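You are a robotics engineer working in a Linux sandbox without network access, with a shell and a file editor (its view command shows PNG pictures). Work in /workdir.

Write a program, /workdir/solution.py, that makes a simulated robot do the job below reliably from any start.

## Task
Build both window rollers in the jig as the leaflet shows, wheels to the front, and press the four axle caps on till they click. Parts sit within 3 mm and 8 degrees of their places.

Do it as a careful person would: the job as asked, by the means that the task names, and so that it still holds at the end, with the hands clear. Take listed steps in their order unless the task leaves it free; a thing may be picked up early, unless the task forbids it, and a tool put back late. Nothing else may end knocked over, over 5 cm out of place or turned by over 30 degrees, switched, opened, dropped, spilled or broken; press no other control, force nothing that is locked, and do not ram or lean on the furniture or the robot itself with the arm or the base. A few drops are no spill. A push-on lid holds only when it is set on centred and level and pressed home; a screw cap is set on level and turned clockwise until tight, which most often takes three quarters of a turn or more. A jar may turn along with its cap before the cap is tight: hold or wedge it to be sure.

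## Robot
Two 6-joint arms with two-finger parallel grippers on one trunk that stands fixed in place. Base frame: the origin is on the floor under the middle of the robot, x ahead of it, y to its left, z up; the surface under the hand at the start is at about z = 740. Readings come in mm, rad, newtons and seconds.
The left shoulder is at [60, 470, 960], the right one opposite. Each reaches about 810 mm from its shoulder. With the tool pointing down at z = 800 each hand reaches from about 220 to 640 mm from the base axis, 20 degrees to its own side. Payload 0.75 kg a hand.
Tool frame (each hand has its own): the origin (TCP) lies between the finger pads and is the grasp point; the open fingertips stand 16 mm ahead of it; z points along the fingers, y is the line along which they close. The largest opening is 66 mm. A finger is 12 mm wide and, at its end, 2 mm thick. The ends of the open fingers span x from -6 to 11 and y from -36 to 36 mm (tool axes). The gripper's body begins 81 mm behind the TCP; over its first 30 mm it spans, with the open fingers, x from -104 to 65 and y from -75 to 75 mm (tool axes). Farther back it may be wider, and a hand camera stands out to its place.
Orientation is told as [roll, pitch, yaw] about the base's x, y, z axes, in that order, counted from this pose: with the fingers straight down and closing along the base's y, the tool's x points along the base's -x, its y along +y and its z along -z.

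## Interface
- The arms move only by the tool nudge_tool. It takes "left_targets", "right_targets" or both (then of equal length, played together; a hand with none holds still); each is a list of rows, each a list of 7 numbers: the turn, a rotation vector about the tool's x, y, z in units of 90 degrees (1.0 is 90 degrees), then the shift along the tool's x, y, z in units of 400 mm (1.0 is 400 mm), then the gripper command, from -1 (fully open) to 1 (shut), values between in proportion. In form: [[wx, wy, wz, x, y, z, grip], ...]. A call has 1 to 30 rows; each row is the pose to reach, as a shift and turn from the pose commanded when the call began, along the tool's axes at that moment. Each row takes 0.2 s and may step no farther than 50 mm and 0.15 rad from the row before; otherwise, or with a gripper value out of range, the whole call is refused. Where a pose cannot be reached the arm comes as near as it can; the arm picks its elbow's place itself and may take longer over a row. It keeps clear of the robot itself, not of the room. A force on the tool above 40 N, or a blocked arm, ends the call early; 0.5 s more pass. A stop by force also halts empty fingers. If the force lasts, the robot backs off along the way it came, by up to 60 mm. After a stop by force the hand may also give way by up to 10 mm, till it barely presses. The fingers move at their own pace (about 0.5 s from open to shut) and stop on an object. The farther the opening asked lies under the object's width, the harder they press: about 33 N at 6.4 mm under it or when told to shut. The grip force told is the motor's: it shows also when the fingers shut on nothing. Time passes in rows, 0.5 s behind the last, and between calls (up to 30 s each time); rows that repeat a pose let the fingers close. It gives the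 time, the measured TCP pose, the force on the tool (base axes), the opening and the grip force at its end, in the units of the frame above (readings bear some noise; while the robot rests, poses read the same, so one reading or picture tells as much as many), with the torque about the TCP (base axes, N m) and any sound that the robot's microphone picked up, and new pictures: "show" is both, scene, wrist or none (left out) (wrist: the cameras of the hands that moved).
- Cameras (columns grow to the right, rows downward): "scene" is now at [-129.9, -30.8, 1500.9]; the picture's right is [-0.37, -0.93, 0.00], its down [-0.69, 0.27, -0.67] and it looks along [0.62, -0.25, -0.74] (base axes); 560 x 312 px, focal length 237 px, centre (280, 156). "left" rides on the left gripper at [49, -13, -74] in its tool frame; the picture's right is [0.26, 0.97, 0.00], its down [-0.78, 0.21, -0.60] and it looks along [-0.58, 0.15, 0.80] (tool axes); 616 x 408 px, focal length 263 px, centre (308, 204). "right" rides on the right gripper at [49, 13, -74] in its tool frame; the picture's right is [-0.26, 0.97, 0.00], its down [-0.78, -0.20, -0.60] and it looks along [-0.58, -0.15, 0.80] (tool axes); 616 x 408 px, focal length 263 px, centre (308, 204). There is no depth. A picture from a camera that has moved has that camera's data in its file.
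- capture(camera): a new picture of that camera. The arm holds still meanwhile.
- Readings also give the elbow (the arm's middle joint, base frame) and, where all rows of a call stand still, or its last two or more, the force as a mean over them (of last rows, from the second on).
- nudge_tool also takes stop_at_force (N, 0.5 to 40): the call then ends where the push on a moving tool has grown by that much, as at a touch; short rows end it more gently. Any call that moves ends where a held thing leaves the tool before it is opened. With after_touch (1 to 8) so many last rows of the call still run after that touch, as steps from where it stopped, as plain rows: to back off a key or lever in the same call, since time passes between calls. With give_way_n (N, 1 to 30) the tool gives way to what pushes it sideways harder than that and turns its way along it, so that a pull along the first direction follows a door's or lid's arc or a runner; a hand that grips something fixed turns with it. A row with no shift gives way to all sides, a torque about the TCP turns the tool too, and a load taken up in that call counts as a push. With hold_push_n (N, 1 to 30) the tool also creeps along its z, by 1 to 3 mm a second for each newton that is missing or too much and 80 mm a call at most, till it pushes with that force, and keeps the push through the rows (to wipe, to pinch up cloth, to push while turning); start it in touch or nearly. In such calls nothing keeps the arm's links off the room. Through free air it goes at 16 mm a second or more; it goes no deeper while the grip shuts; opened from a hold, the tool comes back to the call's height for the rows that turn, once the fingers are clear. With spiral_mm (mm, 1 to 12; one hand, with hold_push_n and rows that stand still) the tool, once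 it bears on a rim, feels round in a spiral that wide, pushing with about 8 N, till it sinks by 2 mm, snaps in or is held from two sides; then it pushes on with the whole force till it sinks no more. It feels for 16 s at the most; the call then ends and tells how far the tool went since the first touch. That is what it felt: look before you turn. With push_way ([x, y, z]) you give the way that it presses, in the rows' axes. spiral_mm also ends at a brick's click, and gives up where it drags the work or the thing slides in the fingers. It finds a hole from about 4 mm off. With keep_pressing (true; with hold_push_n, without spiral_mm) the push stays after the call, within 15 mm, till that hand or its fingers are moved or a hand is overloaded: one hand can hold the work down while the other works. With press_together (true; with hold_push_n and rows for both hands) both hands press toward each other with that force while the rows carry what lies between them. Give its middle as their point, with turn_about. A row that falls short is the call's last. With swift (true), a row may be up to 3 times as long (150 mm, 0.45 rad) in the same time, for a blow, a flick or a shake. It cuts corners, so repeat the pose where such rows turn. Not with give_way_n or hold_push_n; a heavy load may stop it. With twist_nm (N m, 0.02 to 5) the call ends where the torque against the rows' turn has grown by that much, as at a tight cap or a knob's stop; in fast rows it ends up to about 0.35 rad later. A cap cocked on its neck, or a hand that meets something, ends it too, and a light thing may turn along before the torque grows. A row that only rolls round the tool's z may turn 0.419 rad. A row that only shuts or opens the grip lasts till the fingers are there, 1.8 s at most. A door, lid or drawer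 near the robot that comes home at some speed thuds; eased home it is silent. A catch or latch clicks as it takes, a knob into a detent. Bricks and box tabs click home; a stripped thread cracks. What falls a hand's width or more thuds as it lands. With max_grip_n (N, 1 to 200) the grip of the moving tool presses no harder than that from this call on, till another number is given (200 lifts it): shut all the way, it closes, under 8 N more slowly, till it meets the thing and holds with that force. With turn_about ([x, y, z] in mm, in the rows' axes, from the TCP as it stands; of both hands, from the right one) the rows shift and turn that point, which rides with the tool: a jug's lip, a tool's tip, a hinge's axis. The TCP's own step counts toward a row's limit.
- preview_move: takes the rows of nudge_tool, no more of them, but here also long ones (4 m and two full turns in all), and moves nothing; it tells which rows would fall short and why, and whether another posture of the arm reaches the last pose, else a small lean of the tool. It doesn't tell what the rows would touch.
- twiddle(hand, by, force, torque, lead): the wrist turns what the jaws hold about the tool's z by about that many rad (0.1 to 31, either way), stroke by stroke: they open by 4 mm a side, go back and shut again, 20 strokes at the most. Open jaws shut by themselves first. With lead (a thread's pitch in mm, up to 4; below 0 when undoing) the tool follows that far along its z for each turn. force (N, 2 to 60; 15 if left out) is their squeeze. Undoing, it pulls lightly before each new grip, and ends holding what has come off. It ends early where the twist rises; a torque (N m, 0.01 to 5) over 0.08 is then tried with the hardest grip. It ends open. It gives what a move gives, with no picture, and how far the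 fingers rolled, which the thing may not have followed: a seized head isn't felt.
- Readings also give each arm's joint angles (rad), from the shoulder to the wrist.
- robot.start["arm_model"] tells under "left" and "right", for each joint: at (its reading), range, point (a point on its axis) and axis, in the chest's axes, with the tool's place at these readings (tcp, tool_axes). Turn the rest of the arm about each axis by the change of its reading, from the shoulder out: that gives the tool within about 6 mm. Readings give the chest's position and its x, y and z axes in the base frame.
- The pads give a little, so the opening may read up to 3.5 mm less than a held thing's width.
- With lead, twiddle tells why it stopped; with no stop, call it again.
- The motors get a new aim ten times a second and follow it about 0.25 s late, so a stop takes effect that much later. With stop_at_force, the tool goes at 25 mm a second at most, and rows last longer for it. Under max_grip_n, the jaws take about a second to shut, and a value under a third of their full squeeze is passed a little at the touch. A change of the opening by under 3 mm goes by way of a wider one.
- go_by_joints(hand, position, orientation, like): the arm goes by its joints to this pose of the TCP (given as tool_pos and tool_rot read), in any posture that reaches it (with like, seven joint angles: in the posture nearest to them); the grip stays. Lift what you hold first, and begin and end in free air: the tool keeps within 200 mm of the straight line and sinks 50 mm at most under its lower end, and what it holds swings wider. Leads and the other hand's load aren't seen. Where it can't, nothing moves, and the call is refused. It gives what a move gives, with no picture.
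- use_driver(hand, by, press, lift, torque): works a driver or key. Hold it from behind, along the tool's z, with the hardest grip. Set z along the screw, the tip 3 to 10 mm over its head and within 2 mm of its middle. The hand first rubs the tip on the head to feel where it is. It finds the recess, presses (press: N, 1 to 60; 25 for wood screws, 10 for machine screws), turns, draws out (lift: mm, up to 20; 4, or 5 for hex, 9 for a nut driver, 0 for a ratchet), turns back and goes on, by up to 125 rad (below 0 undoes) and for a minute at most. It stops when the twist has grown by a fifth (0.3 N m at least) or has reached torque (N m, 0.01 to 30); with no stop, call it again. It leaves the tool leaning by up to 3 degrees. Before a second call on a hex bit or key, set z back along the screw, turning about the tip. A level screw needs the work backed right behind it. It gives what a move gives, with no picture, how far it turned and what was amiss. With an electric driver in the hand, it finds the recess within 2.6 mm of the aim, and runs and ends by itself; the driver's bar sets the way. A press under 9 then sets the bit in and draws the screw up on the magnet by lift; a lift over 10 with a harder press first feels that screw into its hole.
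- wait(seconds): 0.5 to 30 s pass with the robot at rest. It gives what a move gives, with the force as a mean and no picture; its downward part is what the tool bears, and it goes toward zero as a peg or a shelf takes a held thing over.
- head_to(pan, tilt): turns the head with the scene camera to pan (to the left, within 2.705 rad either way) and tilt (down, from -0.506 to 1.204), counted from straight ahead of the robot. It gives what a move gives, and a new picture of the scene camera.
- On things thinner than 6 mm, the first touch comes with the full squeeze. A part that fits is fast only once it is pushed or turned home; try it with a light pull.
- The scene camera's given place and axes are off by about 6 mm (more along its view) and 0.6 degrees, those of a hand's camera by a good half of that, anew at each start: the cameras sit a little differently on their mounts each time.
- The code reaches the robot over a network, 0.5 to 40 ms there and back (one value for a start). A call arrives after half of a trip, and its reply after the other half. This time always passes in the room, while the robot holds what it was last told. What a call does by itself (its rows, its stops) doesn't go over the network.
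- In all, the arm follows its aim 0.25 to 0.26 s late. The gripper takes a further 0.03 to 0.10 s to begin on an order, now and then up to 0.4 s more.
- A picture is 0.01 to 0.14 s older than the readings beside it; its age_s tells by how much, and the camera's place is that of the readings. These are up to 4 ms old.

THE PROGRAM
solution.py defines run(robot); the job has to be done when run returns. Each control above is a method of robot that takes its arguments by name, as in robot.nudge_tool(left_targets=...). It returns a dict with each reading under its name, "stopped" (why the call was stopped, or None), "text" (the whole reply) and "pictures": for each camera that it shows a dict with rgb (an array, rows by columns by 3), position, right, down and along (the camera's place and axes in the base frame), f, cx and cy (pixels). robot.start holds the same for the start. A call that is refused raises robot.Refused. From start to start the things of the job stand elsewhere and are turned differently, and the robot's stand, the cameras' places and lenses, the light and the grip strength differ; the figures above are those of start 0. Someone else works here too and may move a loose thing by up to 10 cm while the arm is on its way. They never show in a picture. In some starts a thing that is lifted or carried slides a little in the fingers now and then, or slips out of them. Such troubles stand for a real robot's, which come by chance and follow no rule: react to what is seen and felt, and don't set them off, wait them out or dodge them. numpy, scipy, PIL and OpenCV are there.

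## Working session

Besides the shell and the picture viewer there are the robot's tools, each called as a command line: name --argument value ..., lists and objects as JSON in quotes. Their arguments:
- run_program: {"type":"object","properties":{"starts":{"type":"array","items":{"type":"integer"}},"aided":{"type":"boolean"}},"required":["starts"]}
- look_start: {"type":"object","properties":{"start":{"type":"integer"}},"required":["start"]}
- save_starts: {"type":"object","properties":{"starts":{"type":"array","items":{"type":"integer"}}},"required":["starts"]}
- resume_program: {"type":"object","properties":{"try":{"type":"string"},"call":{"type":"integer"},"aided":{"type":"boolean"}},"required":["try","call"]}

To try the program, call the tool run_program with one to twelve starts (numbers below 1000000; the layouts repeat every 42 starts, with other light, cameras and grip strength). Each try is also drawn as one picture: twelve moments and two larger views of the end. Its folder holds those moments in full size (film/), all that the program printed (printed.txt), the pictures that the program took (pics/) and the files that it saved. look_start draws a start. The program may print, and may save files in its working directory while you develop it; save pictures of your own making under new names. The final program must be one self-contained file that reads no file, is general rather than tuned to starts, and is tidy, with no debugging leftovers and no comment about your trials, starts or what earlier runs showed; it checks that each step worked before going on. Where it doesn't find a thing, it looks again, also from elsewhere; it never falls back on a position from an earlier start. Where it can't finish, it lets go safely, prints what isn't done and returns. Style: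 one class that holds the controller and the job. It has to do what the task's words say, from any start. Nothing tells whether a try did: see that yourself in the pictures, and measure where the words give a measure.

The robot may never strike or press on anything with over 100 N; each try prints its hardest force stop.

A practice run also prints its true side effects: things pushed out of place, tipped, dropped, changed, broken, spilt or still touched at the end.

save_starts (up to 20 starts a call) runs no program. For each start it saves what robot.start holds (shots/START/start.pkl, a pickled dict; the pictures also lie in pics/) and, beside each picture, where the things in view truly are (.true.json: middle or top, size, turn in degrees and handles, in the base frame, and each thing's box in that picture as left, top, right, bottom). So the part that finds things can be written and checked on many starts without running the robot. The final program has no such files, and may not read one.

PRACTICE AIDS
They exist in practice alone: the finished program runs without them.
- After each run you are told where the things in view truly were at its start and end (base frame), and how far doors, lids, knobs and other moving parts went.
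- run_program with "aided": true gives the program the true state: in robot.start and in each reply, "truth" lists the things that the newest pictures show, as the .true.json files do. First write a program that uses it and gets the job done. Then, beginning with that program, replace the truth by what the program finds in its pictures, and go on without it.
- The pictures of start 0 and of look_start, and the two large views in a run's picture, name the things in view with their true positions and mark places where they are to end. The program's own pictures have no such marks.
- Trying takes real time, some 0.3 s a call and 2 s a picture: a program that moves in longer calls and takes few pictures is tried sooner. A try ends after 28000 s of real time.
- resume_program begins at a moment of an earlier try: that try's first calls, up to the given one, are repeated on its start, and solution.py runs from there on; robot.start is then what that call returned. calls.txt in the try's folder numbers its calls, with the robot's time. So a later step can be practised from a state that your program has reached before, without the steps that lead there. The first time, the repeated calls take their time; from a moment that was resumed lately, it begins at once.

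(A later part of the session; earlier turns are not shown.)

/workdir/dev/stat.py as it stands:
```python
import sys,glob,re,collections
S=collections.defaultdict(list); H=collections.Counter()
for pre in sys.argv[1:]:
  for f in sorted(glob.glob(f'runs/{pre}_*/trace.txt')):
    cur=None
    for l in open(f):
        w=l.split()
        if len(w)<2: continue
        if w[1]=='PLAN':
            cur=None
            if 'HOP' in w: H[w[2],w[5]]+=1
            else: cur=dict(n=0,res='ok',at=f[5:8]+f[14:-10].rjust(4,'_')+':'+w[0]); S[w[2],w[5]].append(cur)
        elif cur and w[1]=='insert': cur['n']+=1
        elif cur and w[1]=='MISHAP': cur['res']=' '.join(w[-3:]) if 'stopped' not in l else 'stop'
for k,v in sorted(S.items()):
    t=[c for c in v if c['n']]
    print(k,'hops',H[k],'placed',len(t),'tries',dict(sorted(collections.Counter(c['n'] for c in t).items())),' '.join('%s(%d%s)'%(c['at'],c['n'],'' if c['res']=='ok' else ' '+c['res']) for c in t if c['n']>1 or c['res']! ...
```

```bash
cd /workdir && cat src/plan.py src/find.py
```

```text
def bench_shape():
    """What stands tall around the jig, in its axes: the leaning leaflets and the kit of the next work place."""
    shape = new_shape()
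    for z in range(0, 290, 6):
        for y in ((-300, 218), (400, 850)):
            add_box(shape, (98 + 0.36 * z, 260), y, (z, z + 6))
    for x, y in ((-45, 358), (-97, 443), (30, 426)):
        add_post(shape, x, y, 30, (0, 127))
    add_box(shape, (-225, -145), (412, 450), (0, 142))
    add_box(shape, (-240, 96), (470, 850), (0, 60))
    return sampled(shape)


def grips(x, y, low, touch, azimuths, width, opening, cost=0.0, ahead=0.0, leans=(5, 15, 25, 33, 39, 43, 46, 55, 65, 75)):
    """Ways to pinch a part at (x, y): the fingertips' middle at the height touch, their corners not under low."""
    ways = []
    for azimuth in np.radians(azimuths):
        for lean in np.radians(leans):
            rot, past = leaning(azimuth, lean), ahead * np.sin(lean) * np.array([np.cos(azimuth), np.sin(azimuth)])
            middle = np.r_[past + (x, y), max(touch, low + 4.9 * np.sin(lean))]
            ways.append(SimpleNamespace(pose=frame(rot, middle - rot @ TIP), width=width, opening=opening, lean=lean,
                                        cost=cost + (lean - 0.4) ** 2 + 0.5 * ramp(lean, 0.68, 0.8)))
    return ways


TIP, STEEP = np.array([3.55, 0.0, 16.2]), np.radians(50)
BENCH, BENCH_AREA = bench_shape(), ((-242, 245), (-293, 410))
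KINDS = {
    'housing': SimpleNamespace(
        on='jig', seats=[flat(x, 0, 16, -np.pi / 2) for x in (34, -34)], entry=7.8, home=2.2, release=0,
        turns=1, two_faced=False,
        grips=grips(0, 12.75, 6.6, 9, (0, 180), 4.5, 13)
        + [grip for x in (-31, 31) for azimuth, along in zip(range(0, 360, 20), np.cos(np.radians(range(0, 360, 20))))
           for grip in grips(x, -7, 13, 17, [azimuth], 6, 16, 1.3 + along ** 2 + 0.7 * (x * along > 10), 3, (15, 27, 36, 43))]),
    'wheel': SimpleNamespace(
        on='housing', seats=[flat(x, -7, 4.5) for x in (-31, 31)], entry=21.5, home=18.3, release=13,
        turns=24, two_faced=True,
        grips=grips(0, 0, 1.8, 4.3, [0], 29.6, 40, ahead=2)),
    'spacer': SimpleNamespace(
        on='housing', seats=[flat(0, -3.2, 4.5)], entry=8.4, home=7.1, release=6.8,
        turns=2, two_faced=True,
        grips=grips(0, 0, 5.3, 0, [0], 20.8, 31, ahead=4) + grips(0, 0, 5.3, 0, [90], 24.6, 35, ahead=4)
        + [grip for skew, cost in ((0, 1.5), (5, 1.6), (10, 3))
           for grip in grips(0, 0, 4.2, 0, np.unique(np.add.outer((50, 130), (-skew, skew))), 32, 42, cost, 6 + skew / 6)]),
    'plate': SimpleNamespace(
        on='housing', seats=[flat(0, 0, 14.7)], entry=11.3, home=3.5, release=0,
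        turns=1, two_faced=False,
        grips=grips(0, 4, 6.5, 9, (0, 180), 3.1, 14) + grips(0, 4, 7, 11, (90, 270), 24, 35, 0.5, 2)
        + grips(0, 4, 7, 11, (78, 102, 258, 282), 24, 35, 1.0, 3)
        + grips(0, 4, 7, 11, (69, 111, 249, 291), 23.5, 35, 2.0, 4)),
    'cap': SimpleNamespace(
        on='housing', seats=[flat(x, -7, 17.2) for x in (-31, 31)], entry=8.8, home=0, release=0,
        turns=24, two_faced=False,
        grips=grips(0, 0, 3, 5.5, [0], 13.9, 25, ahead=2)),
}


def tipped(shape, grip):
    """How a grip puts a part down over a spot: a steep one sets it on its edge, from where it falls flat."""
    rot = turn(grip.pose[:3, 1] * (0.66 - grip.lean) * (grip.lean > STEEP))
    return frame(rot, -(shape.points @ rot[2]).min() * UP)


def is_fallen(part):
    return part.pose[2, 3] > TABLE + 3 or part.pose[2, 2] < 0.99


def is_near(part, seat):
    """Whether a part that has fallen might lie in a seat."""
    pose, step = np.linalg.inv(seat.on.pose @ seat.pose) @ part.pose, 2 * np.pi / KINDS[part.kind].turns
    twist = abs((yaw_of(pose) + step / 2) % step - step / 2) * len(part.shape.boxes[:1])
    return np.linalg.norm(pose[:3, 3] / (3, 3, 5)) < 1 and twist < 0.08 and pose[2, 2] > 0.98


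def tip_height(tool):
    return apply(tool, TIP[None])[0, 2] - TABLE


def finger_points(opening):
    """Points all over both fingers, in tool axes."""
    low, high = finger_corners(0)[:2].reshape(2, 2, 4, 3).transpose(1, 0, 2, 3)
    cuts = [low[0] + share * (high[0] - low[0]) for share in (0, 0.08, 0.17, 0.28, 0.4, 0.6, 0.8, 1)] + [high[1]]
    points = np.concatenate([np.concatenate([cut, (cut + cut[[1, 3, 0, 2]]) / 2]) for cut in cuts])
    points = points + np.multiply.outer(opening, [[0, 0.5, 0]])
    return np.concatenate([points, points * [1, -1, 1]], -2)


def body_points(hand, q, tool):
    """Points on the gripper's rail, bracket, camera and wrist, and under the forearm."""
    own = [(x, y, z) for x, z in ((-25, -81), (25, -81), (-35, -111)) for y in np.linspace(-75, 75, 9)]
    own += [(x, y, z) for x, z in ((-104, -97), (-85, -94), (-65, -90), (65, -68), (80, -110)) for y in (-28, 0, 28)]
    own += [(x, y, z) for x, y in ((-38, 0), (38, 0), (0, -38), (0, 38)) for z in (-140, -170, -200, -230)]
    _, points, axes = forward(hand, q)
    forearm = [points[..., 3, :] + share * (points[..., 2, :] - points[..., 3, :]) + side * axes[..., 1, :] - 40 * UP
               for share in (0, 0.1, 0.2, 0.35) for side in (-25, 0, 25)]
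    return np.concatenate([apply(tool, np.array(own, float)), np.stack(forearm, -2)], -2)


def relief(placed):
    """Maps of the height over the bench, with everything widened by 1, by 4 and by 11 mm."""
    heights, pieces = np.zeros((1000, 1800), np.float32), []
    heights[:190] = 100
    for shape, pose in placed:
        pieces += [apply(pose, np.stack(np.meshgrid(*box.T), -1).reshape(-1, 3)) for box in shape.boxes]
        pieces += [apply(pose, np.array([(x + radius * np.cos(a), y + radius * np.sin(a), z)
                                         for a in np.arange(16) * np.pi / 8 for z in ends]))
                   for x, y, radius, *ends in shape.posts]
    for piece in sorted(pieces, key=lambda piece: piece[:, 2].max()):
        outline = cv2.convexHull((piece[:, 1::-1] + (900, 0)).round().astype(np.int32))
        cv2.fillConvexPoly(heights, outline, piece[:, 2].max() - TABLE)
    return [cv2.dilate(heights, cv2.getStructuringElement(cv2.MORPH_ELLIPSE, (size, size))) for size in (3, 9, 23)]


def clearance(heights, points):
    """How far the lowest of each set of points stays above a height map."""
    return (points[..., 2] - TABLE - lookup(heights, points[..., 1::-1] + (900, 0))).min(-1)


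def awkwardness(q):
    """A cost for a posture, which grows toward the joints' limits and is endless beyond them."""
    within = ((q > (-2.6, -1.6, 0.43, -1.9, 0.28, -2.92)) & (q < (2.6, 1.2, 2.7, 1.9, 2.08, 2.92))).all(-1)
    cost = 3.5 * ramp(q[..., 1], 1.05, 1.2) ** 3 + ramp(-q[..., 4], -0.6, -0.28) ** 2 + 0.4 * q[..., 3] ** 2
    return np.where(within, cost + ramp(np.abs(q[..., 5]), 2.6, 2.92) + ramp(q[..., 4], 1.8, 2.08), np.inf)


def overlaps(thing, other):
    """Whether the other thing stands so near that both cannot be where they seem."""
    reach = thing.shape.points[:, :2].max(0) + other.shape.points[:, :2].max(0).min() - 2
    place = np.abs((np.linalg.inv(thing.pose) @ other.pose)[:3, 3])
    if is_fallen(thing) or is_fallen(other):
        return thing.kind == other.kind and np.linalg.norm(place) < 8
    return np.linalg.norm(place[:2] / reach, 2 if not len(thing.shape.boxes) else 4) < 1


def doubt_on_bench(view, kind, doubt):
    """The spread (camera axes) of a thing that stands level and whose place is known to so many millimetres."""
    shape, axes = SHAPES[kind], np.kron(np.eye(2), view.back[:3, :3])
    turning = 1.3 * doubt / shape.radius if len(shape.boxes) else 0.001
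    return axes @ np.diag([doubt, doubt, 0.7 * doubt, 0.01, 0.01, turning]) ** 2 @ axes.T


def best_way_round(view, kind, pose, doubt):
    """The best fit of a part that stands on the bench near this pose (camera axes), whichever way round."""
    turns = KINDS[kind].turns
    fits = [match(view, SHAPES[kind], pose @ flat(0, 0, 0, yaw), doubt_on_bench(view, kind, doubt))
            for yaw in (0, np.pi / turns)[:1 + (turns <= 2)]]
    return max(filter(None, fits), key=lambda fit: fit.score, default=None)


def ramp(value, low, high):
    return np.clip((value - low) / (high - low), 0, 1)


def tint(view, kind):
    """How much each pixel's colour, told as its difference from the bench's wood, looks like that of a kind of part."""
    colour = view.colour - view.wood
    light, red, yellow = colour.mean(2), colour[..., 0] - colour[..., 1], colour[..., 1] - colour[..., 2]
    grey = ramp(-yellow, 0.06, 0.14) * ramp(-red, -0.1, 0.04)
    return {'housing': grey, 'wheel': grey * ramp(light, 0.0, 0.2), 'spacer': ramp(red, 0.15, 0.35),
            'cap': np.maximum(grey * ramp(-light, -0.35, -0.15), ramp(-light, 1.0, 1.4)),
            'plate': np.maximum(ramp(yellow, 0.04, 0.14) * ramp(-red, -0.1, -0.04), ramp(light, 0.2, 0.4))}[kind]


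def stencil(shape, yaw, cell):
    """A filter that sets a shape's footprint against the ground around it."""
    size = int((shape.radius + 10) / cell)
    grid = np.moveaxis(np.mgrid[-size:size + 1, -size:size + 1], 0, -1) * cell @ about(2, yaw)[:2, :2]
    half = np.abs(shape.points[:, :2]).max(0)
    outside = (np.abs(grid) - half).max(-1) if len(shape.boxes) else np.linalg.norm(grid, axis=-1) - shape.radius
    inner, outer = outside < -1, (outside > 3) & (outside < 9)
    return (inner / inner.sum() - outer / outer.sum()).astype(np.float32)


def patches(view, pixels, usable, kind, cell, yaws):
    """Cells of a grid on the bench, with a yaw each, where the colours suggest a part; the likeliest first."""
    likeness = usable * cv2.remap(tint(view, kind), pixels.astype(np.float32), None, cv2.INTER_LINEAR)
    answers = np.array([cv2.filter2D(likeness, -1, stencil(SHAPES[kind], yaw, cell)) for yaw in yaws])
    best, gap, found = answers.max(0) * usable, int(max(12, SHAPES[kind].radius / 3) / cell), []
    while len(found) < 8 and best.max() > 0.3:
        row, column = np.unravel_index(best.argmax(), best.shape)
        found.append(((row, column), yaws[answers[:, row, column].argmax()]))
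        best[max(row - gap, 0):row + gap, max(column - gap, 0):column + gap] = 0
    return found


def aspects(shape, count=200, size=48):
    """Directions to see a shape from, and for each a sample of the edges that then show, and how much they tell."""
    z, angle = np.linspace(0.995, -0.995, count), np.arange(count) * 2.4
    ways, samples, sizes = np.c_[np.sqrt(1 - z ** 2) * np.cos(angle), np.sqrt(1 - z ** 2) * np.sin(angle), z], [], []
    for way in ways:
        points, tangents, strands = outline(shape, 220 * way + shape.middle)
        weights = ~covered(shape, 220 * way + shape.middle, points, -0.12) * np.linalg.norm(np.cross(tangents, way), axis=1)
        marks = np.cumsum(weights / np.sqrt(np.maximum(np.bincount(strands)[strands], 25)))
        samples.append(np.stack([points, tangents])[:, np.searchsorted(marks, (np.arange(size) + 0.5) / size * marks[-1])])
        sizes.append((marks[-1], np.linalg.svd(np.cross(points - shape.middle, way), compute_uv=False)[:2].prod()))
    sizes = np.array(sizes) / np.max(sizes, 0)
    return SimpleNamespace(ways=ways, samples=np.array(samples), weights=sizes[:, 0] ** 0.5 * ramp(sizes[:, 1], 0, 0.75))


def plausibility(clues, shape, aspect, ground, poses, blur):
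    """How well a shape at each of many poses explains the pictures' edges and colours, and rests on the ground."""
    total = 0
    for view in clues:
        seen = view.back @ poses
        way = ((-np.einsum('nji,nj->ni', seen[:, :3, :3], seen[:, :3, 3]) - shape.middle) @ aspect.ways.T).argmax(1)
        own, tangents = np.moveaxis(aspect.samples[way], 1, 0)
        pixels, middle = project(view, apply(seen, own)), project(view, apply(seen, shape.middle[None]))
        along = (project(view, apply(seen, own + tangents)) - pixels) @ (1, 1j)
        edges = (-lookup(view.novel[blur], pixels) * (along.conj() / (np.abs(along) + 1e-6)) ** 2).real.mean(1)
        inside, outside = (lookup(view.tint, middle + scale * (pixels - middle)).mean(1) for scale in (0.7, 1.7))
        total = total + aspect.weights[way] * (edges + 0.3 * inside) - 0.15 * outside
    return total / len(clues) - unrest(shape, ground, poses)


def unrest(shape, ground, poses):
    """A cost for hovering over the ground's upper bound or sinking into its lower one."""
    points = apply(poses, shape.points[::1 + len(shape.points) // 60])
    over, under = (clearance(heights, points) for heights in ground)
    return 0.02 * (np.clip(over - 2, 0, 12) + np.clip(-under - 2, 0, 12))


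def guesses(view, shape, chance, count=12000):
    """Poses of a shape at spots where the view's colours suggest it, at any yaw and height, most of them near upright."""
    spots = chance.choice(view.odds.size, count, p=view.odds.ravel() / view.odds.sum())
    eye, pixels = np.linalg.inv(view.back), np.transpose(np.unravel_index(spots, view.odds.shape)[::-1])
    rays = np.c_[(pixels - view.centre) / view.f, np.ones(count)] @ eye[:3, :3].T
    places = eye[:3, 3] + rays * ((TABLE + chance.uniform(3, 45, count) - eye[2, 3]) / rays[:, 2])[:, None]
    angles = chance.random((count, 3)) ** (1, 2, 1) * (2 * np.pi, np.pi, 2 * np.pi)
    return frame(Rotation.from_euler('ZYZ', angles).as_matrix(), places) @ flat(*-shape.middle)


def ransack(clues, shape, aspect, ground, chance, brood=24):
    """Likely poses of a shape that may lie any way up: many guesses climb, and ever fewer, unlike ones go on."""
    poses = np.concatenate([guesses(view, shape, chance) for view in clues])[:, None]
    sizes = np.r_[np.full(3, 2.5 + shape.radius / 8), 0.35, 0.08 + 2 / shape.radius, 0.08 + 2 / shape.radius]
    for turn_number, count in enumerate(np.geomspace(700, 8, 15).astype(int)):
        scores = np.concatenate([plausibility(clues, shape, aspect, ground, some, turn_number // 5) for some in
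                                 np.array_split(poses.reshape(-1, 4, 4), 1 + poses.size // 64000)]).reshape(poses.shape[:2])
        order = np.argsort(-scores.max(1))
        best = poses[order, scores.argmax(1)[order]]
        cells = np.c_[best[:, :3, 3] / 14, 1.5 * best[:, :3, 2], best[:, :3, 0] * len(shape.boxes[:1])].round()
        best = best[np.sort(np.unique(cells, axis=0, return_index=True)[1])[:count]]
        steps = chance.normal(0, sizes * 0.88 ** turn_number, (len(best), brood, 6)) * (chance.random((len(best), brood, 6)) < 0.5)
        steps[:, 0] = 0
        turns = Rotation.from_rotvec(steps[..., 3:].reshape(-1, 3)).as_matrix().reshape(-1, brood, 3, 3)
        poses = best[:, None] @ frame(turns, steps[..., :3] + shape.middle) @ flat(*-shape.middle)
    return best


def settle(clues, shape, pose, others):
    """Draws a rough pose onto the edges of all views; gives that pose and how well it explains them."""
    spread, marks = np.diag(np.repeat([2.5, 0.12], 3) ** 2), []
    for view in 2 * clues:
        axes, hiding = np.kron(np.eye(2), view.back[:3, :3]), [(other.shape, view.back @ other.pose) for other in others]
        fit = match(view, shape, view.back @ pose, axes @ spread @ axes.T, hiding, tries=1)
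        marks.append(fit.score if fit else 0.25)
        if marks[-1] > 0.3:
            pose, spread = np.linalg.inv(view.back) @ fit.pose, axes.T @ (fit.spread + 4 * bias(shape, fit.pose)) @ axes
    return pose, np.mean(marks[len(clues):])


def unearth(clues, shape, things, heights, chance):
    """The pose of a shape that lies any way up among known things and on their height map, if the views show it."""
    ground, aspect = (heights, cv2.erode(heights, np.ones((9, 9)))), aspects(shape)
    poses = ransack(clues, shape, aspect, ground, chance)
    flips = frame([about(axis, np.pi) for axis in range(3)], 2 * np.outer((1, 1, 0), shape.middle))
    found = []
    for pose in [*poses, *(poses[:2, None] @ flips).reshape(-1, 4, 4)]:
        near = [thing for thing in things if np.linalg.norm((thing.pose - pose)[:3, 3]) < thing.shape.radius + shape.radius]
        pose, fine = settle(clues, shape, pose, near)
        score = plausibility(clues, shape, aspect, ground, pose[None], 2)[0] + 0.6 * fine - 0.1 * (pose[2, 2] < 0)
        found.append((score, fine, pose))
    score, fine, pose = max(found, key=lambda item: item[0])
    return pose if score > 0.8 and fine > 0.5 else None
```

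```bash
cd /workdir && cat src/vision.py; cat dev/hooks.py; cat dev/tr.sh
```

```text
def outline(shape, eye):
    """Edge points, their directions and strand numbers, with the sides of round parts as seen from the eye."""
    points, tangents, strands = [shape.points], [shape.tangents], [shape.strands]
    for x, y, radius, low, high in shape.tubes:
        way = eye[:2] - (x, y)
        spread = np.arccos(min(1.0, radius / max(np.hypot(*way), 1e-6)))
        z = np.linspace(low + 0.5, high - 0.5, max(2, round((high - low) / 3) * 3))
        for angle in np.arctan2(way[1], way[0]) + np.array([spread, -spread]):
            points.append(np.c_[0 * z + x + radius * np.cos(angle), 0 * z + y + radius * np.sin(angle), z])
            tangents.append(np.tile([0.0, 0.0, 1.0], (len(z), 1)))
            strands.append(np.full(len(z), strands[-1][-1] + 1))
    return np.vstack(points), np.vstack(tangents), np.concatenate(strands)


def covered(shape, eye, points, grow):
    """Which points lie behind the shape, grown by so much, when seen from the eye."""
    rays = points - eye
    rays[np.abs(rays) < 1e-9] = 1e-9
    a, b = (shape.boxes[:, :1] - grow - eye) / rays, (shape.boxes[:, 1:] + grow - eye) / rays
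    enter, leave = np.minimum(a, b).max(2), np.maximum(a, b).min(2)
    hidden = ((enter < leave) & (enter < 1) & (leave > 0)).any(0)
    for x, y, radius, low, high in shape.posts:
        way = eye[:2] - (x, y)
        square, middle = (rays[:, :2] ** 2).sum(1), rays[:, :2] @ way
        root = np.sqrt(np.maximum(middle ** 2 - square * (way @ way - (radius + grow) ** 2), 0))
        a, b = (low - grow - eye[2]) / rays[:, 2], (high + grow - eye[2]) / rays[:, 2]
        enter = np.maximum((-middle - root) / square, np.minimum(a, b))
        leave = np.minimum((-middle + root) / square, np.maximum(a, b))
        hidden |= (enter < leave) & (enter < 1) & (leave > 0)
    return hidden


def prepare(picture):
    """A picture with what the matching needs: its smoothed light and a coarse and a fine field of edge directions."""
    log = np.log(picture['rgb'].astype(np.float32) + 20)
    view = SimpleNamespace(rgb=picture['rgb'], f=picture['f'], light=cv2.GaussianBlur(np.exp(log), (0, 0), 0.5), fields=[],
                           centre=np.array([picture['cx'], picture['cy']]) - 0.5, size=np.array(log.shape[1::-1]))
    view.colour = cv2.GaussianBlur(np.log(picture['rgb'].astype(np.float32) + 8), (0, 0), 0.6)
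    for blur, floor in ((1.4, 0.018), (0.7, 0.035)):
        smooth = cv2.GaussianBlur(log, (0, 0), blur)
        slope = (cv2.Scharr(smooth, -1, 1, 0) + 1j * cv2.Scharr(smooth, -1, 0, 1)) / 32
        view.fields.append((slope ** 2).sum(2) / ((np.abs(slope) ** 2).sum(2) + floor ** 2))
    return view


def project(view, points):
    return view.f * points[..., :2] / np.maximum(points[..., 2:], 1.0) + view.centre


def pixel_slopes(view, points, origin):
    """How the pixels of points (camera axes) move with a shift and a turn about the origin."""
    lens = np.zeros((len(points), 2, 3))
    lens[:, 0, 0] = lens[:, 1, 1] = 1
    lens[:, :, 2] = -points[:, :2] / points[:, 2:]
    lens *= (view.f / points[:, 2])[:, None, None]
    return np.concatenate([lens, np.cross((points - origin)[:, None], lens)], 2)


def lookup(image, pixels):
    column = np.clip(pixels[..., 0] + 0.5, 0, image.shape[1] - 1).astype(int)
    return image[np.clip(pixels[..., 1] + 0.5, 0, image.shape[0] - 1).astype(int), column]


def visible_edges(view, shape, pose, others=(), gap=2.0, masked=True):
    """The edges that a shape at this pose (camera axes) would show, about gap pixels apart."""
    eye = -pose[:3, :3].T @ pose[:3, 3]
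    own, tangents, strands = outline(shape, eye)
    points, tangents = apply(pose, own), tangents @ pose[:3, :3].T
    pixels = project(view, points)
    along = project(view, points + 0.1 * tangents) - pixels
    length = np.linalg.norm(along, axis=1) + 1e-9
    keep = np.diff(np.floor(np.cumsum(np.minimum(10 * length / gap, 1))), prepend=0) > 0
    keep &= (points[:, 2] > 20) & (length * points[:, 2] > 0.025 * view.f)
    keep[keep] = ~covered(shape, eye, own[keep], -0.12)
    total = keep.sum()
    if masked:
        keep &= (pixels > 3).all(1) & (pixels < view.size - 4).all(1) & ~lookup(view.mask, pixels)
    for other, place in others:
        back = np.linalg.inv(place)
        keep[keep] = ~covered(other, back[:3, 3], apply(back, points[keep]), -0.12)
    return SimpleNamespace(points=points[keep], tangents=tangents[keep], pixels=pixels[keep], strands=strands[keep],
                           normals=along[keep, ::-1] * [-1, 1] / length[keep, None], count=keep.sum(),
                           share=keep.sum() / max(total, 1), gap=gap)


def merged(sets, origin):
    """One see-through shape made of several sets of visible edges."""
    shape = new_shape()
    shape.boxes = np.zeros((0, 2, 3))
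    shape.points = np.vstack([edges.points for edges in sets]) - origin
    shape.tangents = np.vstack([edges.tangents for edges in sets])
    shape.strands = np.concatenate([edges.strands + 100 * k for k, edges in enumerate(sets)])
    return shape


def agreement(field, edges, shifts=np.zeros((1, 2))):
    """How well the picture's edges run along the model's, from 0 to 1, at each shift; long ones count less a pixel."""
    weights = np.maximum(np.bincount(edges.strands)[edges.strands] * edges.gap, 30) ** -0.5
    wanted = weights * (edges.normals[:, 0] - 1j * edges.normals[:, 1]) ** 2
    return (lookup(field, edges.pixels + shifts[:, None]) @ wanted).real / max(weights.sum(), 1e-9)


def nearest_edges(view, edges, reach):
    """For each model point the distance along its normal to an edge in the picture, and that edge's strength."""
    steps = np.arange(-reach - 1, reach + 1.01, 0.25)
    spots = (edges.pixels[:, None] + edges.normals[:, None] * steps[:, None]).astype(np.float32)
    profile = cv2.remap(view.light, spots, None, cv2.INTER_CUBIC, borderMode=cv2.BORDER_REPLICATE)
    slope, steps = (profile[:, 4:] - profile[:, :-4]) / profile.mean(1, keepdims=True), steps[2:-2]
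    pooled, count = slope.copy(), np.ones(len(slope))
    same = (np.diff(edges.strands) == 0) & (np.linalg.norm(np.diff(edges.pixels, axis=0), axis=1) < 8)
    pooled[1:] += slope[:-1] * same[:, None, None]
    pooled[:-1] += slope[1:] * same[:, None, None]
    count[1:] += same
    count[:-1] += same
    strength = np.linalg.norm(pooled, axis=2) / count[:, None]
    before, at, after = strength[:, :-2], strength[:, 1:-1], strength[:, 2:]
    peaks = np.where((at >= after) & (at > before), at, 0)
    best = np.arange(len(at)), (np.sqrt(peaks) * np.exp(-(steps[1:-1] / reach) ** 2)).argmax(1)
    fine = 0.125 * (before - after)[best] / np.minimum((before - 2 * at + after)[best], -1e-6)
    return steps[1:-1][best[1]] + np.clip(fine, -0.25, 0.25), peaks[best]


def refine(view, shape, pose, spread, twist, others=(), masked=True):
    """Draws the shape onto the picture's edges; pose and spread are what was expected (camera axes)."""
    weight = np.linalg.inv(spread)
    for reach in (4, 3, 2, 1.5, 1.5):
        place = shifted(pose, twist)
        edges = visible_edges(view, shape, place, others, masked=masked)
        if edges.count < 12:
            return None
        gaps, strength = nearest_edges(view, edges, reach)
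        slopes = np.einsum('ni,nij->nj', edges.normals, pixel_slopes(view, edges.points, place[:3, 3]))
        base = np.clip((strength - 0.015) / 0.1, 0, 1) * 12 / np.sqrt(len(gaps)) / 0.3 ** 2 / 4
        step = np.zeros(6)
        for scale in (0.6, 0.4, 0.3):
            trust = base / (1 + ((gaps - slopes @ step) / (scale * reach)) ** 2)
            gained = slopes.T @ (slopes * trust[:, None])
            step = np.linalg.solve(gained + weight, slopes.T @ (trust * gaps) - weight @ twist)
        twist = twist + step
    edges = visible_edges(view, shape, shifted(pose, twist), others, masked=masked)
    return SimpleNamespace(twist=twist, pose=shifted(pose, twist), spread=np.linalg.inv(gained + weight), edges=edges,
                           score=agreement(view.fields[1], edges)[0], surprise=np.sqrt(twist @ weight @ twist))


def match(view, shape, pose, spread, others=(), masked=True, tries=2):
    """Searches for a shape wherever the spread of its pose lets it be, and returns the best fit."""
    edges = visible_edges(view, shape, pose, others, 4.0, masked)
    if edges.count < 8 or edges.share < 0.2:
        return None
    slopes = pixel_slopes(view, edges.points, pose[:3, 3])
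    mean = slopes.mean(0)
    cloud = mean @ spread @ mean.T + 0.5 * np.eye(2)
    reach = min(3.2 * np.sqrt(np.linalg.eigvalsh(cloud)[1]), 130)
    shifts = np.mgrid[-reach:reach:2, -reach:reach:2].reshape(2, -1).T
    odds = np.einsum('ni,ij,nj->n', shifts, np.linalg.inv(cloud), shifts)
    shifts, odds = shifts[odds < 11], odds[odds < 11]
    steer = spread @ mean.T @ np.linalg.inv(cloud)
    root = np.linalg.cholesky(spread - steer @ mean @ spread + 1e-12 * np.eye(6))
    bends = np.einsum('ni,nij->nj', edges.normals, slopes - mean) @ root / np.sqrt(len(slopes))
    _, sizes, modes = np.linalg.svd(bends, full_matrices=False)
    counts = [min(int(2.5 * size / 1.5), most) for size, most in zip(sizes, (6, 2))]
    found = []
    for a in range(-counts[0], counts[0] + 1):
        for b in range(-counts[1], counts[1] + 1):
            amount = np.array([a, b]) * 2.5 / (np.array(counts) + 0.5)
            twist = root @ (amount @ modes[:2])
            trial = visible_edges(view, shape, shifted(pose, twist), others, max(4.0, len(slopes) / 30), masked)
            scores = agreement(view.fields[0], trial, shifts) - 0.004 * (odds + amount @ amount)
            best = np.argsort(-scores)[:40]
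            near = (shifts[best, None] + np.mgrid[-1:2, -1:2].reshape(2, -1).T).reshape(-1, 2)
            scores = np.repeat(scores[best], 9) + 2 * agreement(view.fields[1], trial, near)
            found.append((scores.max(), twist + steer @ near[scores.argmax()]))
    found.sort(key=lambda item: -item[0])
    fits = [refine(view, shape, pose, spread, twist, others, masked) for _, twist in found[:tries]]
    return max(filter(None, fits), key=lambda fit: fit.score, default=None)


def bias(shape, pose):
    """The spread by which blur and light falsify a fit, however many edges it has: most along the line of sight."""
    spread = np.diag(np.repeat([0.12, 0.001 + 0.2 / shape.radius], 3) ** 2)
    sight = pose[:3, 3] * (0.005 + np.linalg.norm(pose[:3, 3]) / 1000 / shape.radius)
    spread[:3, :3] += np.outer(sight, sight)
    return spread


def finger_corners(width):
    """Corners of the convex pieces of each finger, from its tip to its slide, in tool axes."""
    tip = [(-1.4, 0, 16.2), (8.5, 0, 16.2), (-1.4, 2, 16.2), (8.5, 2, 16.2)]
    waist = [(-16.3, 3.4, -26), (17.3, 3.4, -26), (-16.3, 20, -26), (17.3, 20, -26)]
    root = [(-27, 2.5, -56), (27, 2.5, -56), (-27, 26, -56), (27, 26, -56)]
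    knuckle = [(-18, 10, -36), (22.5, 10, -36), (-18, 24, -36), (22.5, 24, -36)]
    slide = [(-27, 3, -80), (27, 3, -80), (-27, 30, -80), (27, 30, -80)]
    pieces = np.array([tip + waist, waist + root, knuckle + root, root + slide]) + [0, width / 2, 0]
    return np.concatenate([pieces, pieces * [1, -1, 1]])


def finger_mask(view, mount, width):
    mask = np.zeros(view.rgb.shape[:2], np.uint8)
    for piece in finger_corners(width):
        pixels = project(view, apply(np.linalg.inv(mount), piece))
        cv2.fillConvexPoly(mask, cv2.convexHull(np.clip(pixels, -4000, 4000).round().astype(np.int32)), 1)
    return cv2.dilate(mask, np.ones((5, 5))) > 0


import sys as _sys, time as _time
_T = open('trace.txt', 'w'); _D = [0]; _N = [0]; _LOG = [None]
np.set_printoptions(suppress=True, precision=2, linewidth=200)


def _say(*a):
    print('%4d' % _N[0], ' ' * _D[0] + ' '.join(map(str, a)), file=_T, flush=True)


def _wrap(name, before=None, after=None):
    f = getattr(RollerBuilder, name, None)
    if f is None: return
    def g(s, *a, **k):
        if before: before(s, *a, **k)
        _D[0] += 1
        try: r = f(s, *a, **k)
        except (RuntimeError, ValueError) as e:
            if not hasattr(e, 'said'):
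                _say('MISHAP', name, e); e.said = 1
                if not isinstance(e, RuntimeError): import traceback; _say('CRASH', traceback.format_exc()[-900:])
            raise
        finally: _D[0] -= 1
        if after: after(s, r, *a, **k)
        return r
    setattr(RollerBuilder, name, g)


def _p(pose): return np.r_[pose[:3, 3], np.degrees(yaw_of(pose))].round(1)
def _call(s, r, name, **k):
    _N[0] += 1
    for l in s.reading['text'].split('\n'):
        if not l.startswith(('left', 'right', 'clock', 'chest', 'head', 'stops so')) and l.strip() and 'picture' not in l[:30]: _say('TEXT', l[:160])
def _sight(s, fit, arm, view, thing, start=None):
    if fit: view.__dict__.setdefault('fits', []).append((thing.kind, bool(thing.holder), fit.good, fit.score, fit.edges.share, fit.surprise, fit.pose, fit.twist, fit.edges.pixels.astype(np.float32)))
def _look(s, r, arm, view=None):
    fits = r.__dict__.pop('fits', [])
    _say('look', arm.name[0], *['%s%s%s%.2f/%.1f/%.0f' % (k[:2], '*' * h, '=' if g else '!', sc, sh, su) for k, h, g, sc, sh, su, *_ in fits if h or not g or k in ('jig', 'housing', 'fingers')], 'n', len(s.things))
    if arm.load: _say(' held', arm.load.pose[:3, 3], 'tilt', np.degrees(turn_of((s.tool(arm) @ arm.load.pose)[:3, :3] @ about(2, -yaw_of(s.tool(arm) @ arm.load.pose)))[:2]), 'w', s.reading[arm.name + '_grip_width'])
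    s.robot._put('look', {}, dict(n=_N[0], hand=arm.name, fits=fits, back=r.back, mount=s.mount(arm), error=arm.error, tool=s.tool(arm), width=s.reading[arm.name + '_grip_width'],
                                  things=[(t.kind, t.holder and t.holder.name, t.pose, bool(t.seat)) for t in s.things]))
def _plan(s, p, kind, *a):
    gi = [g is p.grip for g in KINDS[kind].grips].index(True)
    _say('PLAN', kind, p.arm.name, 'grip w%.0f az%.0f lean%.0f' % (p.grip.width, np.degrees(np.arctan2(p.grip.pose[1, 2], p.grip.pose[0, 2])), np.degrees(np.arccos(-p.grip.pose[2, 2]))), 'cost %.1f' % p.cost, _p(p.part.pose), '->', _p(p.goal), 'seat' if p.seat else 'HOP', 'clock', s.reading['clock'], 'cpu %.0f' % _time.process_time())
def _slide0(s, arm, *a, **k): s._q0 = s.joints(arm); s._a0 = arm.aim
def _slide(s, r, arm, point, goal, wrist=None, *a, **k):
    q = s.joints(arm)
    _say('slide', 'err', (apply(s.tool(arm), point[None])[0] - goal), 'z %.1f' % (goal[2] - TABLE), 'dq', (1000 * (q - s._q0)).round().astype(int), 'da', (1000 * (arm.aim - s._a0)).round().astype(int), 'lag', (1000 * (q - arm.aim)).round().astype(int))
_wrap('locate', lambda s, arm, *a: setattr(s, '_v0', s.spread[arm.slot.start, arm.slot.start]), lambda s, r, arm, *a: (r is None or s.spread[arm.slot.start, arm.slot.start] > s._v0) and _say('LOCATE', 'lost' if r is None else 'doubt'))
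_wrap('call', None, _call); _wrap('sight', None, _sight); _wrap('look', None, _look); _wrap('plan', None, _plan); _wrap('slide', _slide0, _slide)
_wrap('survey', None, lambda s, r: [_say('thing', t.kind, _p(t.pose)) for t in s.things] + [_say(a.name, np.degrees(a.error[:6]), a.error[6:9], a.error[15:18]) for a in s.arms])
_wrap('set_opening', None, lambda s, r, arm, o: _say('open', o, r))
_wrap('lower', None, lambda s, r, plan, h, *a, **k: _say('lower to %.1f got %.1f' % (h, r), s.reading[plan.arm.name + '_contact_force']))
_wrap('fly', None, lambda s, r, arm, goal, *a, **k: _say('fly', arm.name, goal, 'err', (1000 * (s.joints(arm) - goal)).round().astype(int)))
_wrap('press', lambda s, *a, **k: _say('press'), lambda s, r, *a, **k: _say('pressed', r))
_wrap('glide', None, lambda s, r, arm, aims, *a, **k: len(aims) == 1 and _say('glide', s.tool(arm)[:3, 3], s.reading[arm.name + '_contact_force'], (1000 * (s.joints(arm) - arm.aim)).round().astype(int)))
_wrap('sits', lambda s, arm, view, part: _say('SEAT', part.kind, twist_between(s.seated_pose(part), part.pose) * [1, 1, 1, 57, 57, 57], '%.2f' % part.score), lambda s, r, *a: r or _say('UNSEATED'))
for _n in ('pick', 'place', 'align', 'search', 'free_hand', 'release', 'confirm', 'insert', 'tamp'): _wrap(_n, lambda s, *a, _n=_n, **k: _say(_n))
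_wrap('find_jig', None, lambda s, r, view, *a: _say('JIG', r and (round(r.score, 2), _p(np.linalg.inv(view.back) @ r.pose))))
_wrap('survey', None, lambda s, r: s.robot._put('survey', {}, dict(things=[(t.kind, t.pose) for t in s.things])))
_wrap('hunt', lambda s, kind, spot: s.missing(kind) and _say('HUNT', kind, spot, 'cpu %.0f' % _time.process_time()), None)
_unearth = unearth
def unearth(*a):
    p = _unearth(*a)
    _say('UNEARTH', p is not None and (_p(p), 'tilt %.0f' % np.degrees(np.arccos(p[2, 2]))))
    return p
_wrap('add', None, lambda s, r, arm, view, kind, fit: r and s.jig and any(t is s.jig for t in s.things) and _say('ADD', kind, _p(r.pose), '%.2f' % r.score))
#!/bin/bash
awk -v a=$2 -v b=$3 '$1>=a && $1<=b' /workdir/runs/$1/trace.txt | grep -v "${4:-glide}" | grep -v 'confirm$' | uniq | cut -c1-${5:-170}
```

```bash
cd /workdir && for d in runs/025_*; do echo "== $d"; grep -E "MISHAP|CRASH|UNEARTH" $d/trace.txt | cut -c1-170; done; python3 dev/stat.py 025 | tail -50
```

```text
== runs/025_start326
  59   MISHAP confirm a housing is not where it was seen
 431   MISHAP align the plate slipped out
 492   MISHAP align the plate slipped out
== runs/025_start327
 251   MISHAP confirm a spacer is not where it was seen
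== runs/025_start328
  95    MISHAP glide the left arm was stopped: stopped in row 15 (left hand): the held thing left the tool; the commanded pose is now the measured one
 278  MISHAP pick the spacer is not in the fingers
 284   MISHAP confirm a spacer is not where it was seen
 335   MISHAP align the left arm cannot reach
 395    MISHAP glide the right arm was stopped: stopped in row 7 (right hand): the held thing left the tool; the commanded pose is now the measured one
== runs/025_start329
== runs/025_start330
 113   MISHAP confirm a wheel is not where it was seen
== runs/025_start331
== runs/025_start332
== runs/025_start333
 247  MISHAP pick the spacer is not in the fingers
 253   MISHAP confirm a spacer is not where it was seen
== runs/025_start334
== runs/025_start335
 211  MISHAP pick the spacer is not in the fingers
 217   MISHAP confirm a spacer is not where it was seen
== runs/025_start336
  31   MISHAP confirm a housing is not where it was seen
 504   MISHAP confirm a cap is not where it was seen
== runs/025_start338
  29   MISHAP confirm a housing is not where it was seen
 291  MISHAP pick the spacer is not in the fingers
 297   MISHAP confirm a spacer is not where it was seen
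 413      MISHAP glide the right arm was stopped: stopped in row 7 (right hand): the held thing left the tool; the commanded pose is now the measured one
 449   UNEARTH (array([ 559.8,   11. ,  773.7, -136. ]), 'tilt 15')
 549   MISHAP align the plate slipped out
('cap', 'w14') hops 2 placed 48 tries {1: 47, 2: 1} 025_334:425(2)
('housing', 'w4') hops 4 placed 8 tries {1: 8} 
('housing', 'w6') hops 3 placed 16 tries {1: 13, 2: 2, 4: 1} 025_326:69(2) 025_328:102(2) 025_338:82(4)
('plate', 'w24') hops 3 placed 18 tries {1: 14, 2: 4} 025_326:404(1 plate slipped out) 025_326:464(1 plate slipped out) 025_335:332(2) 025_338:375(2 stop) 025_338:449(2) 025_338:518(2 plate slipped out)
('plate', 'w3') hops 12 placed 10 tries {1: 8, 2: 1, 3: 1} 025_328:430(2) 025_334:297(3)
('spacer', 'w21') hops 5 placed 8 tries {1: 5, 2: 2, 3: 1} 025_330:193(2) 025_332:240(3) 025_333:282(2)
('spacer', 'w25') hops 1 placed 13 tries {1: 8, 2: 4, 3: 1} 025_329:197(2) 025_331:261(2) 025_331:294(2) 025_334:218(2) 025_335:221(3)
('spacer', 'w32') hops 1 placed 3 tries {1: 3} 
('wheel', 'w30') hops 5 placed 48 tries {1: 40, 2: 7, 3: 1} 025_326:108(2) 025_326:167(2) 025_327:104(2) 025_329:109(2) 025_329:141(2) 025_333:109(3) 025_333:177(2) 025_338:187(2)
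```

```bash
cd /workdir && for d in runs/025_* runs/022_* runs/023_* runs/020_* runs/019_*; do grep -E "MISHAP|PLAN" $d/trace.txt 2>/dev/null | grep -B1 "spacer is not in the fingers" | cut -c1-170 | sed "s|^|$(basename $d) |"; done; ls runs | tail -40
```

```text
025_start328  263 PLAN spacer left grip w25 az90 lean15 cost 0.1 [336.8  99.  740.   42.8] -> [501.   85.6 767.  -91.4] seat clock 510.5 cpu 77
025_start328  278  MISHAP pick the spacer is not in the fingers
025_start333  237 PLAN spacer left grip w25 az90 lean33 cost 0.9 [355.1  20.1 740.  153.8] -> [570.2  46.7 767.6 -89.5] seat clock 470.2 cpu 81
025_start333  247  MISHAP pick the spacer is not in the fingers
025_start335  201 PLAN spacer left grip w21 az0 lean15 cost 0.1 [420.8 155.1 740.  174.3] -> [497.5  44.7 767.5 -90.5] seat clock 397.6 cpu 63
025_start335  211  MISHAP pick the spacer is not in the fingers
025_start338  280 PLAN spacer right grip w25 az90 lean39 cost 1.6 [ 383.1 -111.6  740.    32.8] -> [549.8  -5.8 767.4 -90.2] seat clock 570.0 cpu 88
025_start338  291  MISHAP pick the spacer is not in the fingers
024_start320
024_start321
024_start322
024_start323
024_start324
024_start325
025_start326
025_start327
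025_start328
025_start329
025_start330
025_start331
025_start332
025_start333
025_start334
025_start335
025_start336
025_start338
rp_014_start11
rp_014_start15
rp_015_start1
rp_015_start12
rp_015_start13
rp_015_start14
rp_015_start2
rp_015_start26
rp_015_start28
rp_015_start33
rp_015_start7
rp_015_start9
rp_016_start100
rp_016_start101
rp_016_start13
rp_016_start44
rp_016_start58
rp_016_start68
rp_016_start7
rp_016_start74
rp_020_start300
rp_020_start304
```

```bash
cd /workdir && dev/tr.sh 025_start328 263 292 "glide" 200; echo; dev/tr.sh 025_start335 201 222 "glide" 200
```

```text
 263   look l ho=0.66/0.8/3 ho=0.81/0.7/2 ji=0.81/0.6/1 n 15
 263  SEAT spacer [ 0.11  0.14  0.65  0.71  1.02 -0.42] 0.91
 263 search
 263 PLAN spacer left grip w25 az90 lean15 cost 0.1 [336.8  99.  740.   42.8] -> [501.   85.6 767.  -91.4] seat clock 510.5 cpu 77
 263 pick
 265  fly left [-0.88  0.68  1.34 -0.15  1.35 -0.08] err [-3 -1  4  2 -2  0]
 266   look l ho=0.63/0.4/1 ho=0.50/0.2/1 ji=0.77/0.3/1 n 15
 267  slide err [ 0.54 -0.31 -0.68] z 38.6 dq [  4  66   3  -3 -67   8] da [  5  91   7  -2 -69  11] lag [0 7 2 0 1 3]
 268   look l ho=0.64/0.2/2 n 15
 269  open 35 34.9
 270  slide err [ 0.45 -0.25  0.37] z 23.6 dq [  0   9  30  -1 -60  -5] da [ -2   9  35  -2 -65  -3] lag [ 1  8 -2  1  6  1]
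 271  slide err [ 1.21 -1.6   2.62] z 17.6 dq [  0   8  -2  -1 -11   0] da [  0  18 -28   0   0   0] lag [ 2 -2 23  1 -5  1]
 272  slide err [ 0.56 -1.31  1.08] z 6.9 dq [ -1  34 -17   0  -1   0] da [  0  32 -13   0   0   0] lag [ 1  0 19  0 -5  1]
 273  slide err [-2.77  2.96 -2.76] z 6.6 dq [ 0  5 11 -1  1  1] da [ 2  1 23  0  0  0] lag [-1  4  7 -1 -4  2]
 274   LOCATE lost
 274  look l sp!0.04/1.0/2 n 15
 275  slide err [ 0.64  0.81 -0.71] z 23.6 dq [  0 -45   7   4  11   2] da [ -3 -77  19   5   3   4] lag [ 3 36 -4 -2  4  0]
 276  slide err [ 1.62 -2.37 -0.84] z 17.6 dq [ -3  19 -15   1  -7   3] da [ -2  50 -36   0   0   0] lag [ 2  5 17 -1 -3  2]
 277  slide err [-0.07 -0.38  0.53] z 6.9 dq [ 0 24 -7  0  2 -2] da [ 2 25 -7  0  0  0] lag [-1  4 16 -1 -1  0]
 278  open 0 0.0
 278  MISHAP pick the spacer is not in the fingers
 278 free_hand
 279  open 6.0 6.0
 280  slide err [ 2.85 -2.3   1.41] z 78.0 dq [   1 -124  -35    3  146   -9] da [  -3 -154  -34    3  151   -9] lag [ 3 35 12 -1 -4 -1]
 281  open 66.0 66.0
 282 search
 282 PLAN spacer left grip w21 az0 lean5 cost 0.1 [337.   98.9 740.   42.6] -> [501.1  85.7 767.   88.6] seat clock 545.3 cpu 79
 282 pick
 283  fly left [-0.94  0.52  1.62 -0.02  0.99  1.37] err [-3  0  3  6  0 -8]
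 284    ADD spacer [ 392.   103.5  740.  -120.9] 0.88
 284   look l sp!0.01/1.0/0 sp!0.01/1.0/0 n 15
 284   MISHAP confirm a spacer is not where it was seen
 284 free_hand
 285  open 72.0 66.0
 286  slide err [ 1.17 -2.51  0.63] z 78.0 dq [  0 -10  -8  -2   9   2] da [  0 -13 -23   4  15  -4] lag [-4 32 15  0 -5 -3]
 287  open 66.0 66.0
 288 search
 288 PLAN spacer left grip w21 az0 lean25 cost 0.8 [ 392.   103.5  740.  -120.9] -> [501.1  85.7 767.  -91.4] seat clock 556.5 cpu 81
 288 pick
 290  fly left [-0.6   0.57  1.6  -0.66  0.96 -1.36] err [ 3  4  3 -7 -2  6]
 291   look l n 15
 292  slide err [-0.93  0.31 -2.35] z 39.4 dq [ -7  68  11 -22 -67  41] da [ -7  96  10 -26 -66  49] lag [ 0  8  1  4  0 -5]

 201   look l ho=0.76/0.5/2 ho=0.75/0.8/2 ji=0.77/0.5/2 n 15
 201  SEAT wheel [ 0.15 -0.05 -0.08 -0.54 -0.22 -0.  ] 0.87
 201 search
 201 PLAN spacer left grip w21 az0 lean15 cost 0.1 [420.8 155.1 740.  174.3] -> [497.5  44.7 767.5 -90.5] seat clock 397.6 cpu 63
 201 pick
 203  fly left [-0.63  0.77  1.18 -0.19  1.44 -0.5 ] err [ 1  1 -2 -3 -1  1]
 204   look l ho=0.64/0.3/2 ji=0.80/0.2/1 n 15
 205  slide err [-1.23  0.96 -2.49] z 38.6 dq [ -2  56  29   4 -81  13] da [ -5  89  21   5 -81  16] lag [ 1  4  9  2 -1  0]
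 206   look l n 15
 207  open 31 30.9
 208  slide err [ 0.86 -1.2   0.96] z 23.5 dq [  0  10  19  -4 -55   1] da [  4  10  25  -7 -60   7] lag [-3  4  3  5  3 -6]
 209  slide err [-0.47  0.19 -0.04] z 17.5 dq [ 2 14  1 -3 -5  6] da [ 1 17 -7  0  0  0] lag [-2  0 11  2 -2  0]
 210  slide err [-0.69  0.66 -1.73] z 6.8 dq [  2  33 -17  -3  -2   6] da [  0  30 -18   0   0   0] lag [-1  4 12 -1 -4  6]
 211  open 0 0.0
 211  MISHAP pick the spacer is not in the fingers
 211 free_hand
 212  open 6.0 6.0
 213  slide err [ 0.82 -0.54  1.06] z 78.0 dq [   1 -126  -28    3  148  -23] da [  -1 -154  -30    5  151  -21] lag [ 2 35 10 -2 -3  1]
 214  open 66.0 65.8
 215 search
 215 PLAN spacer left grip w25 az90 lean15 cost 0.5 [420.8 155.2 740.  174.3] -> [497.5  44.8 767.5 -90.5] seat clock 424.7 cpu 65
 215 pick
 216  fly left [-0.78  0.73  1.27  0.15  1.35  0.81] err [ 0  2 -5  2  2  1]
 217   look l sp!0.05/1.0/0 sp!0.04/1.0/0 ho=0.64/0.6/3 ji=0.70/0.3/1 ji=0.77/0.3/3 n 15
 217   ADD spacer [463.4 202.  740.  174.2] 0.87
 217   MISHAP confirm a spacer is not where it was seen
 217 free_hand
 218  open 71.8 65.8
 219  slide err [-0.19 -0.13 -0.42] z 78.0 dq [ 0 -6 -6 -2 13  1] da [  0  -9 -14  -3  18   2] lag [ 1 39  9  1  0 -5]
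 220  open 66.0 65.8
 221 search
 221 PLAN spacer left grip w25 az90 lean33 cost 0.7 [463.4 202.  740.  174.2] -> [565.6  44.1 767.5 -90.4] seat clock 435.7 cpu 66
 221 pick
 222  fly left [-0.75  0.9   1.03  0.38  1.62  0.84] err [ 1  9 -6 -3  1  5]
```

```bash
cd /workdir && dev/tr.sh 025_start333 237 256 "glide" 200; echo; dev/tr.sh 025_start338 280 300 "glide" 200
```

```text
 237   look l ho=0.69/0.7/1 ho=0.77/0.7/2 ji=0.77/0.4/1 n 15
 237  SEAT spacer [-0.4   0.37  0.85 -0.05  0.24 -0.42] 0.93
 237 search
 237 PLAN spacer left grip w25 az90 lean33 cost 0.9 [355.1  20.1 740.  153.8] -> [570.2  46.7 767.6 -89.5] seat clock 470.2 cpu 81
 237 pick
 239  fly left [-0.81  0.67  1.48 -0.66  0.91 -1.44] err [-3 -1 -3  1 -1 -2]
 240   look l n 15
 241  slide err [ 0.95 -1.52  2.22] z 40.0 dq [  3  66   6 -47 -54  68] da [  2  95   6 -36 -53  61] lag [-4  5  2 -3  0  4]
 242   look l n 15
 243  open 35 34.8
 244  slide err [ 0.2  -0.66  0.89] z 25.0 dq [ -2  24  17 -35 -43  48] da [ -6  26  18 -34 -44  54] lag [ 0  4  2  4  1 -5]
 245  slide err [-0.64  0.96 -1.21] z 19.0 dq [ 2 18 -4 -3  0  9] da [  5  17 -16   0   0   0] lag [-3  5 14  1  1  3]
 246  slide err [-0.65  0.6  -0.51] z 8.3 dq [  0  27 -15  -1   0   1] da [ -4  28 -17   0   0   0] lag [ 0  5 16  0  0  4]
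 247  open 0 0.0
 247  MISHAP pick the spacer is not in the fingers
 247 free_hand
 248  open 6.0 5.9
 249  slide err [ 0.3   0.01 -0.65] z 78.0 dq [   1 -140   -9   81  116 -127] da [   0 -169  -10   87  117 -130] lag [ 1 38 10  1  1  0]
 250  open 66.0 65.9
 251 search
 251 PLAN spacer left grip w25 az90 lean33 cost 1.9 [355.   20.1 740.  153.8] -> [570.2  46.8 767.6 -89.5] seat clock 499.1 cpu 82
 251 pick
 252  fly left [-0.81  0.67  1.47 -0.65  0.91 -1.44] err [ 1  3 -3 -3  1  6]
 253   look l sp!0.03/1.0/0 sp!0.04/1.0/0 n 15
 253   MISHAP confirm a spacer is not where it was seen
 253 free_hand
 254  open 71.9 65.9
 255  slide err [-0.33  0.61 -1.06] z 78.0 dq [  1  -7  -6   8  18 -12] da [  0 -36 -15   6  16  -5] lag [ 0 38 11  3  3 -2]
 256  open 66.0 65.9

 280   look r ho=0.72/0.9/2 ho=0.69/0.7/2 ji=0.69/0.7/2 n 15
 280  SEAT wheel [-0.38  0.11 -0.23 -0.29  1.73 -0.02] 0.85
 280 search
 280 PLAN spacer right grip w25 az90 lean39 cost 1.6 [ 383.1 -111.6  740.    32.8] -> [549.8  -5.8 767.4 -90.2] seat clock 570.0 cpu 88
 280 pick
 283  fly right [ 1.09  0.85  1.17 -0.56  1.5  -0.84] err [ 1  5 -6  3 -4 -3]
 284   look r ho=0.65/0.5/1 ji=0.81/0.2/2 n 15
 285  slide err [-0.1   0.32  1.18] z 40.3 dq [ -1  54   8  -5 -51  35] da [ -4  57   8  -6 -58  45] lag [ 1  7 -4  9  4 -8]
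 286   look r n 15
 287  open 35 34.3
 288  slide err [-1.3   0.55 -1.25] z 25.3 dq [  2  22  14   4 -43  31] da [  4  20  18   6 -45  31] lag [-1 11 -7  1  5 -2]
 289  slide err [-0.23  2.79  1.61] z 19.3 dq [  0  12 -13   1  -2   0] da [ -5  15 -29   0   0   0] lag [ 4  8  9  1  3 -2]
 290  slide err [-0.33 -0.54  0.46] z 8.6 dq [-4 27 -8  2 -4  3] da [ -3  31 -14   0   0   0] lag [ 2  3 16  4 -1  1]
 291  open 0 0.0
 291  MISHAP pick the spacer is not in the fingers
 291 free_hand
 292  open 6.0 5.9
 293  slide err [-0.15  0.44 -0.61] z 78.0 dq [   0 -135   11   11  101  -72] da [  -1 -167   12   13  106  -73] lag [ 2 37 12  1 -5  1]
 294  open 66.0 65.9
 295 search
 295 PLAN spacer right grip w25 az90 lean43 cost 2.5 [ 383.  -111.7  739.9   32.8] -> [549.8  -5.8 767.4 -90.2] seat clock 600.3 cpu 90
 295 pick
 296  fly right [ 1.11  0.89  1.14 -0.61  1.55 -0.82] err [ 1 -5  8  0 -9  2]
 297   look r sp!0.01/1.0/0 sp!0.01/1.0/0 ho=0.65/0.5/2 ji=0.78/0.3/1 n 15
 297   ADD spacer [ 425.6 -180.4  740.  -146. ] 0.87
 297   MISHAP confirm a spacer is not where it was seen
 297 free_hand
 298  open 71.9 65.9
 299  slide err [1.03 2.24 3.27] z 78.0 dq [  0 -11  -8   1   6 -11] da [  0 -41  -1   8  -1 -10] lag [-1 34 10  0 -2 -2]
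 300  open 66.0 65.9
```

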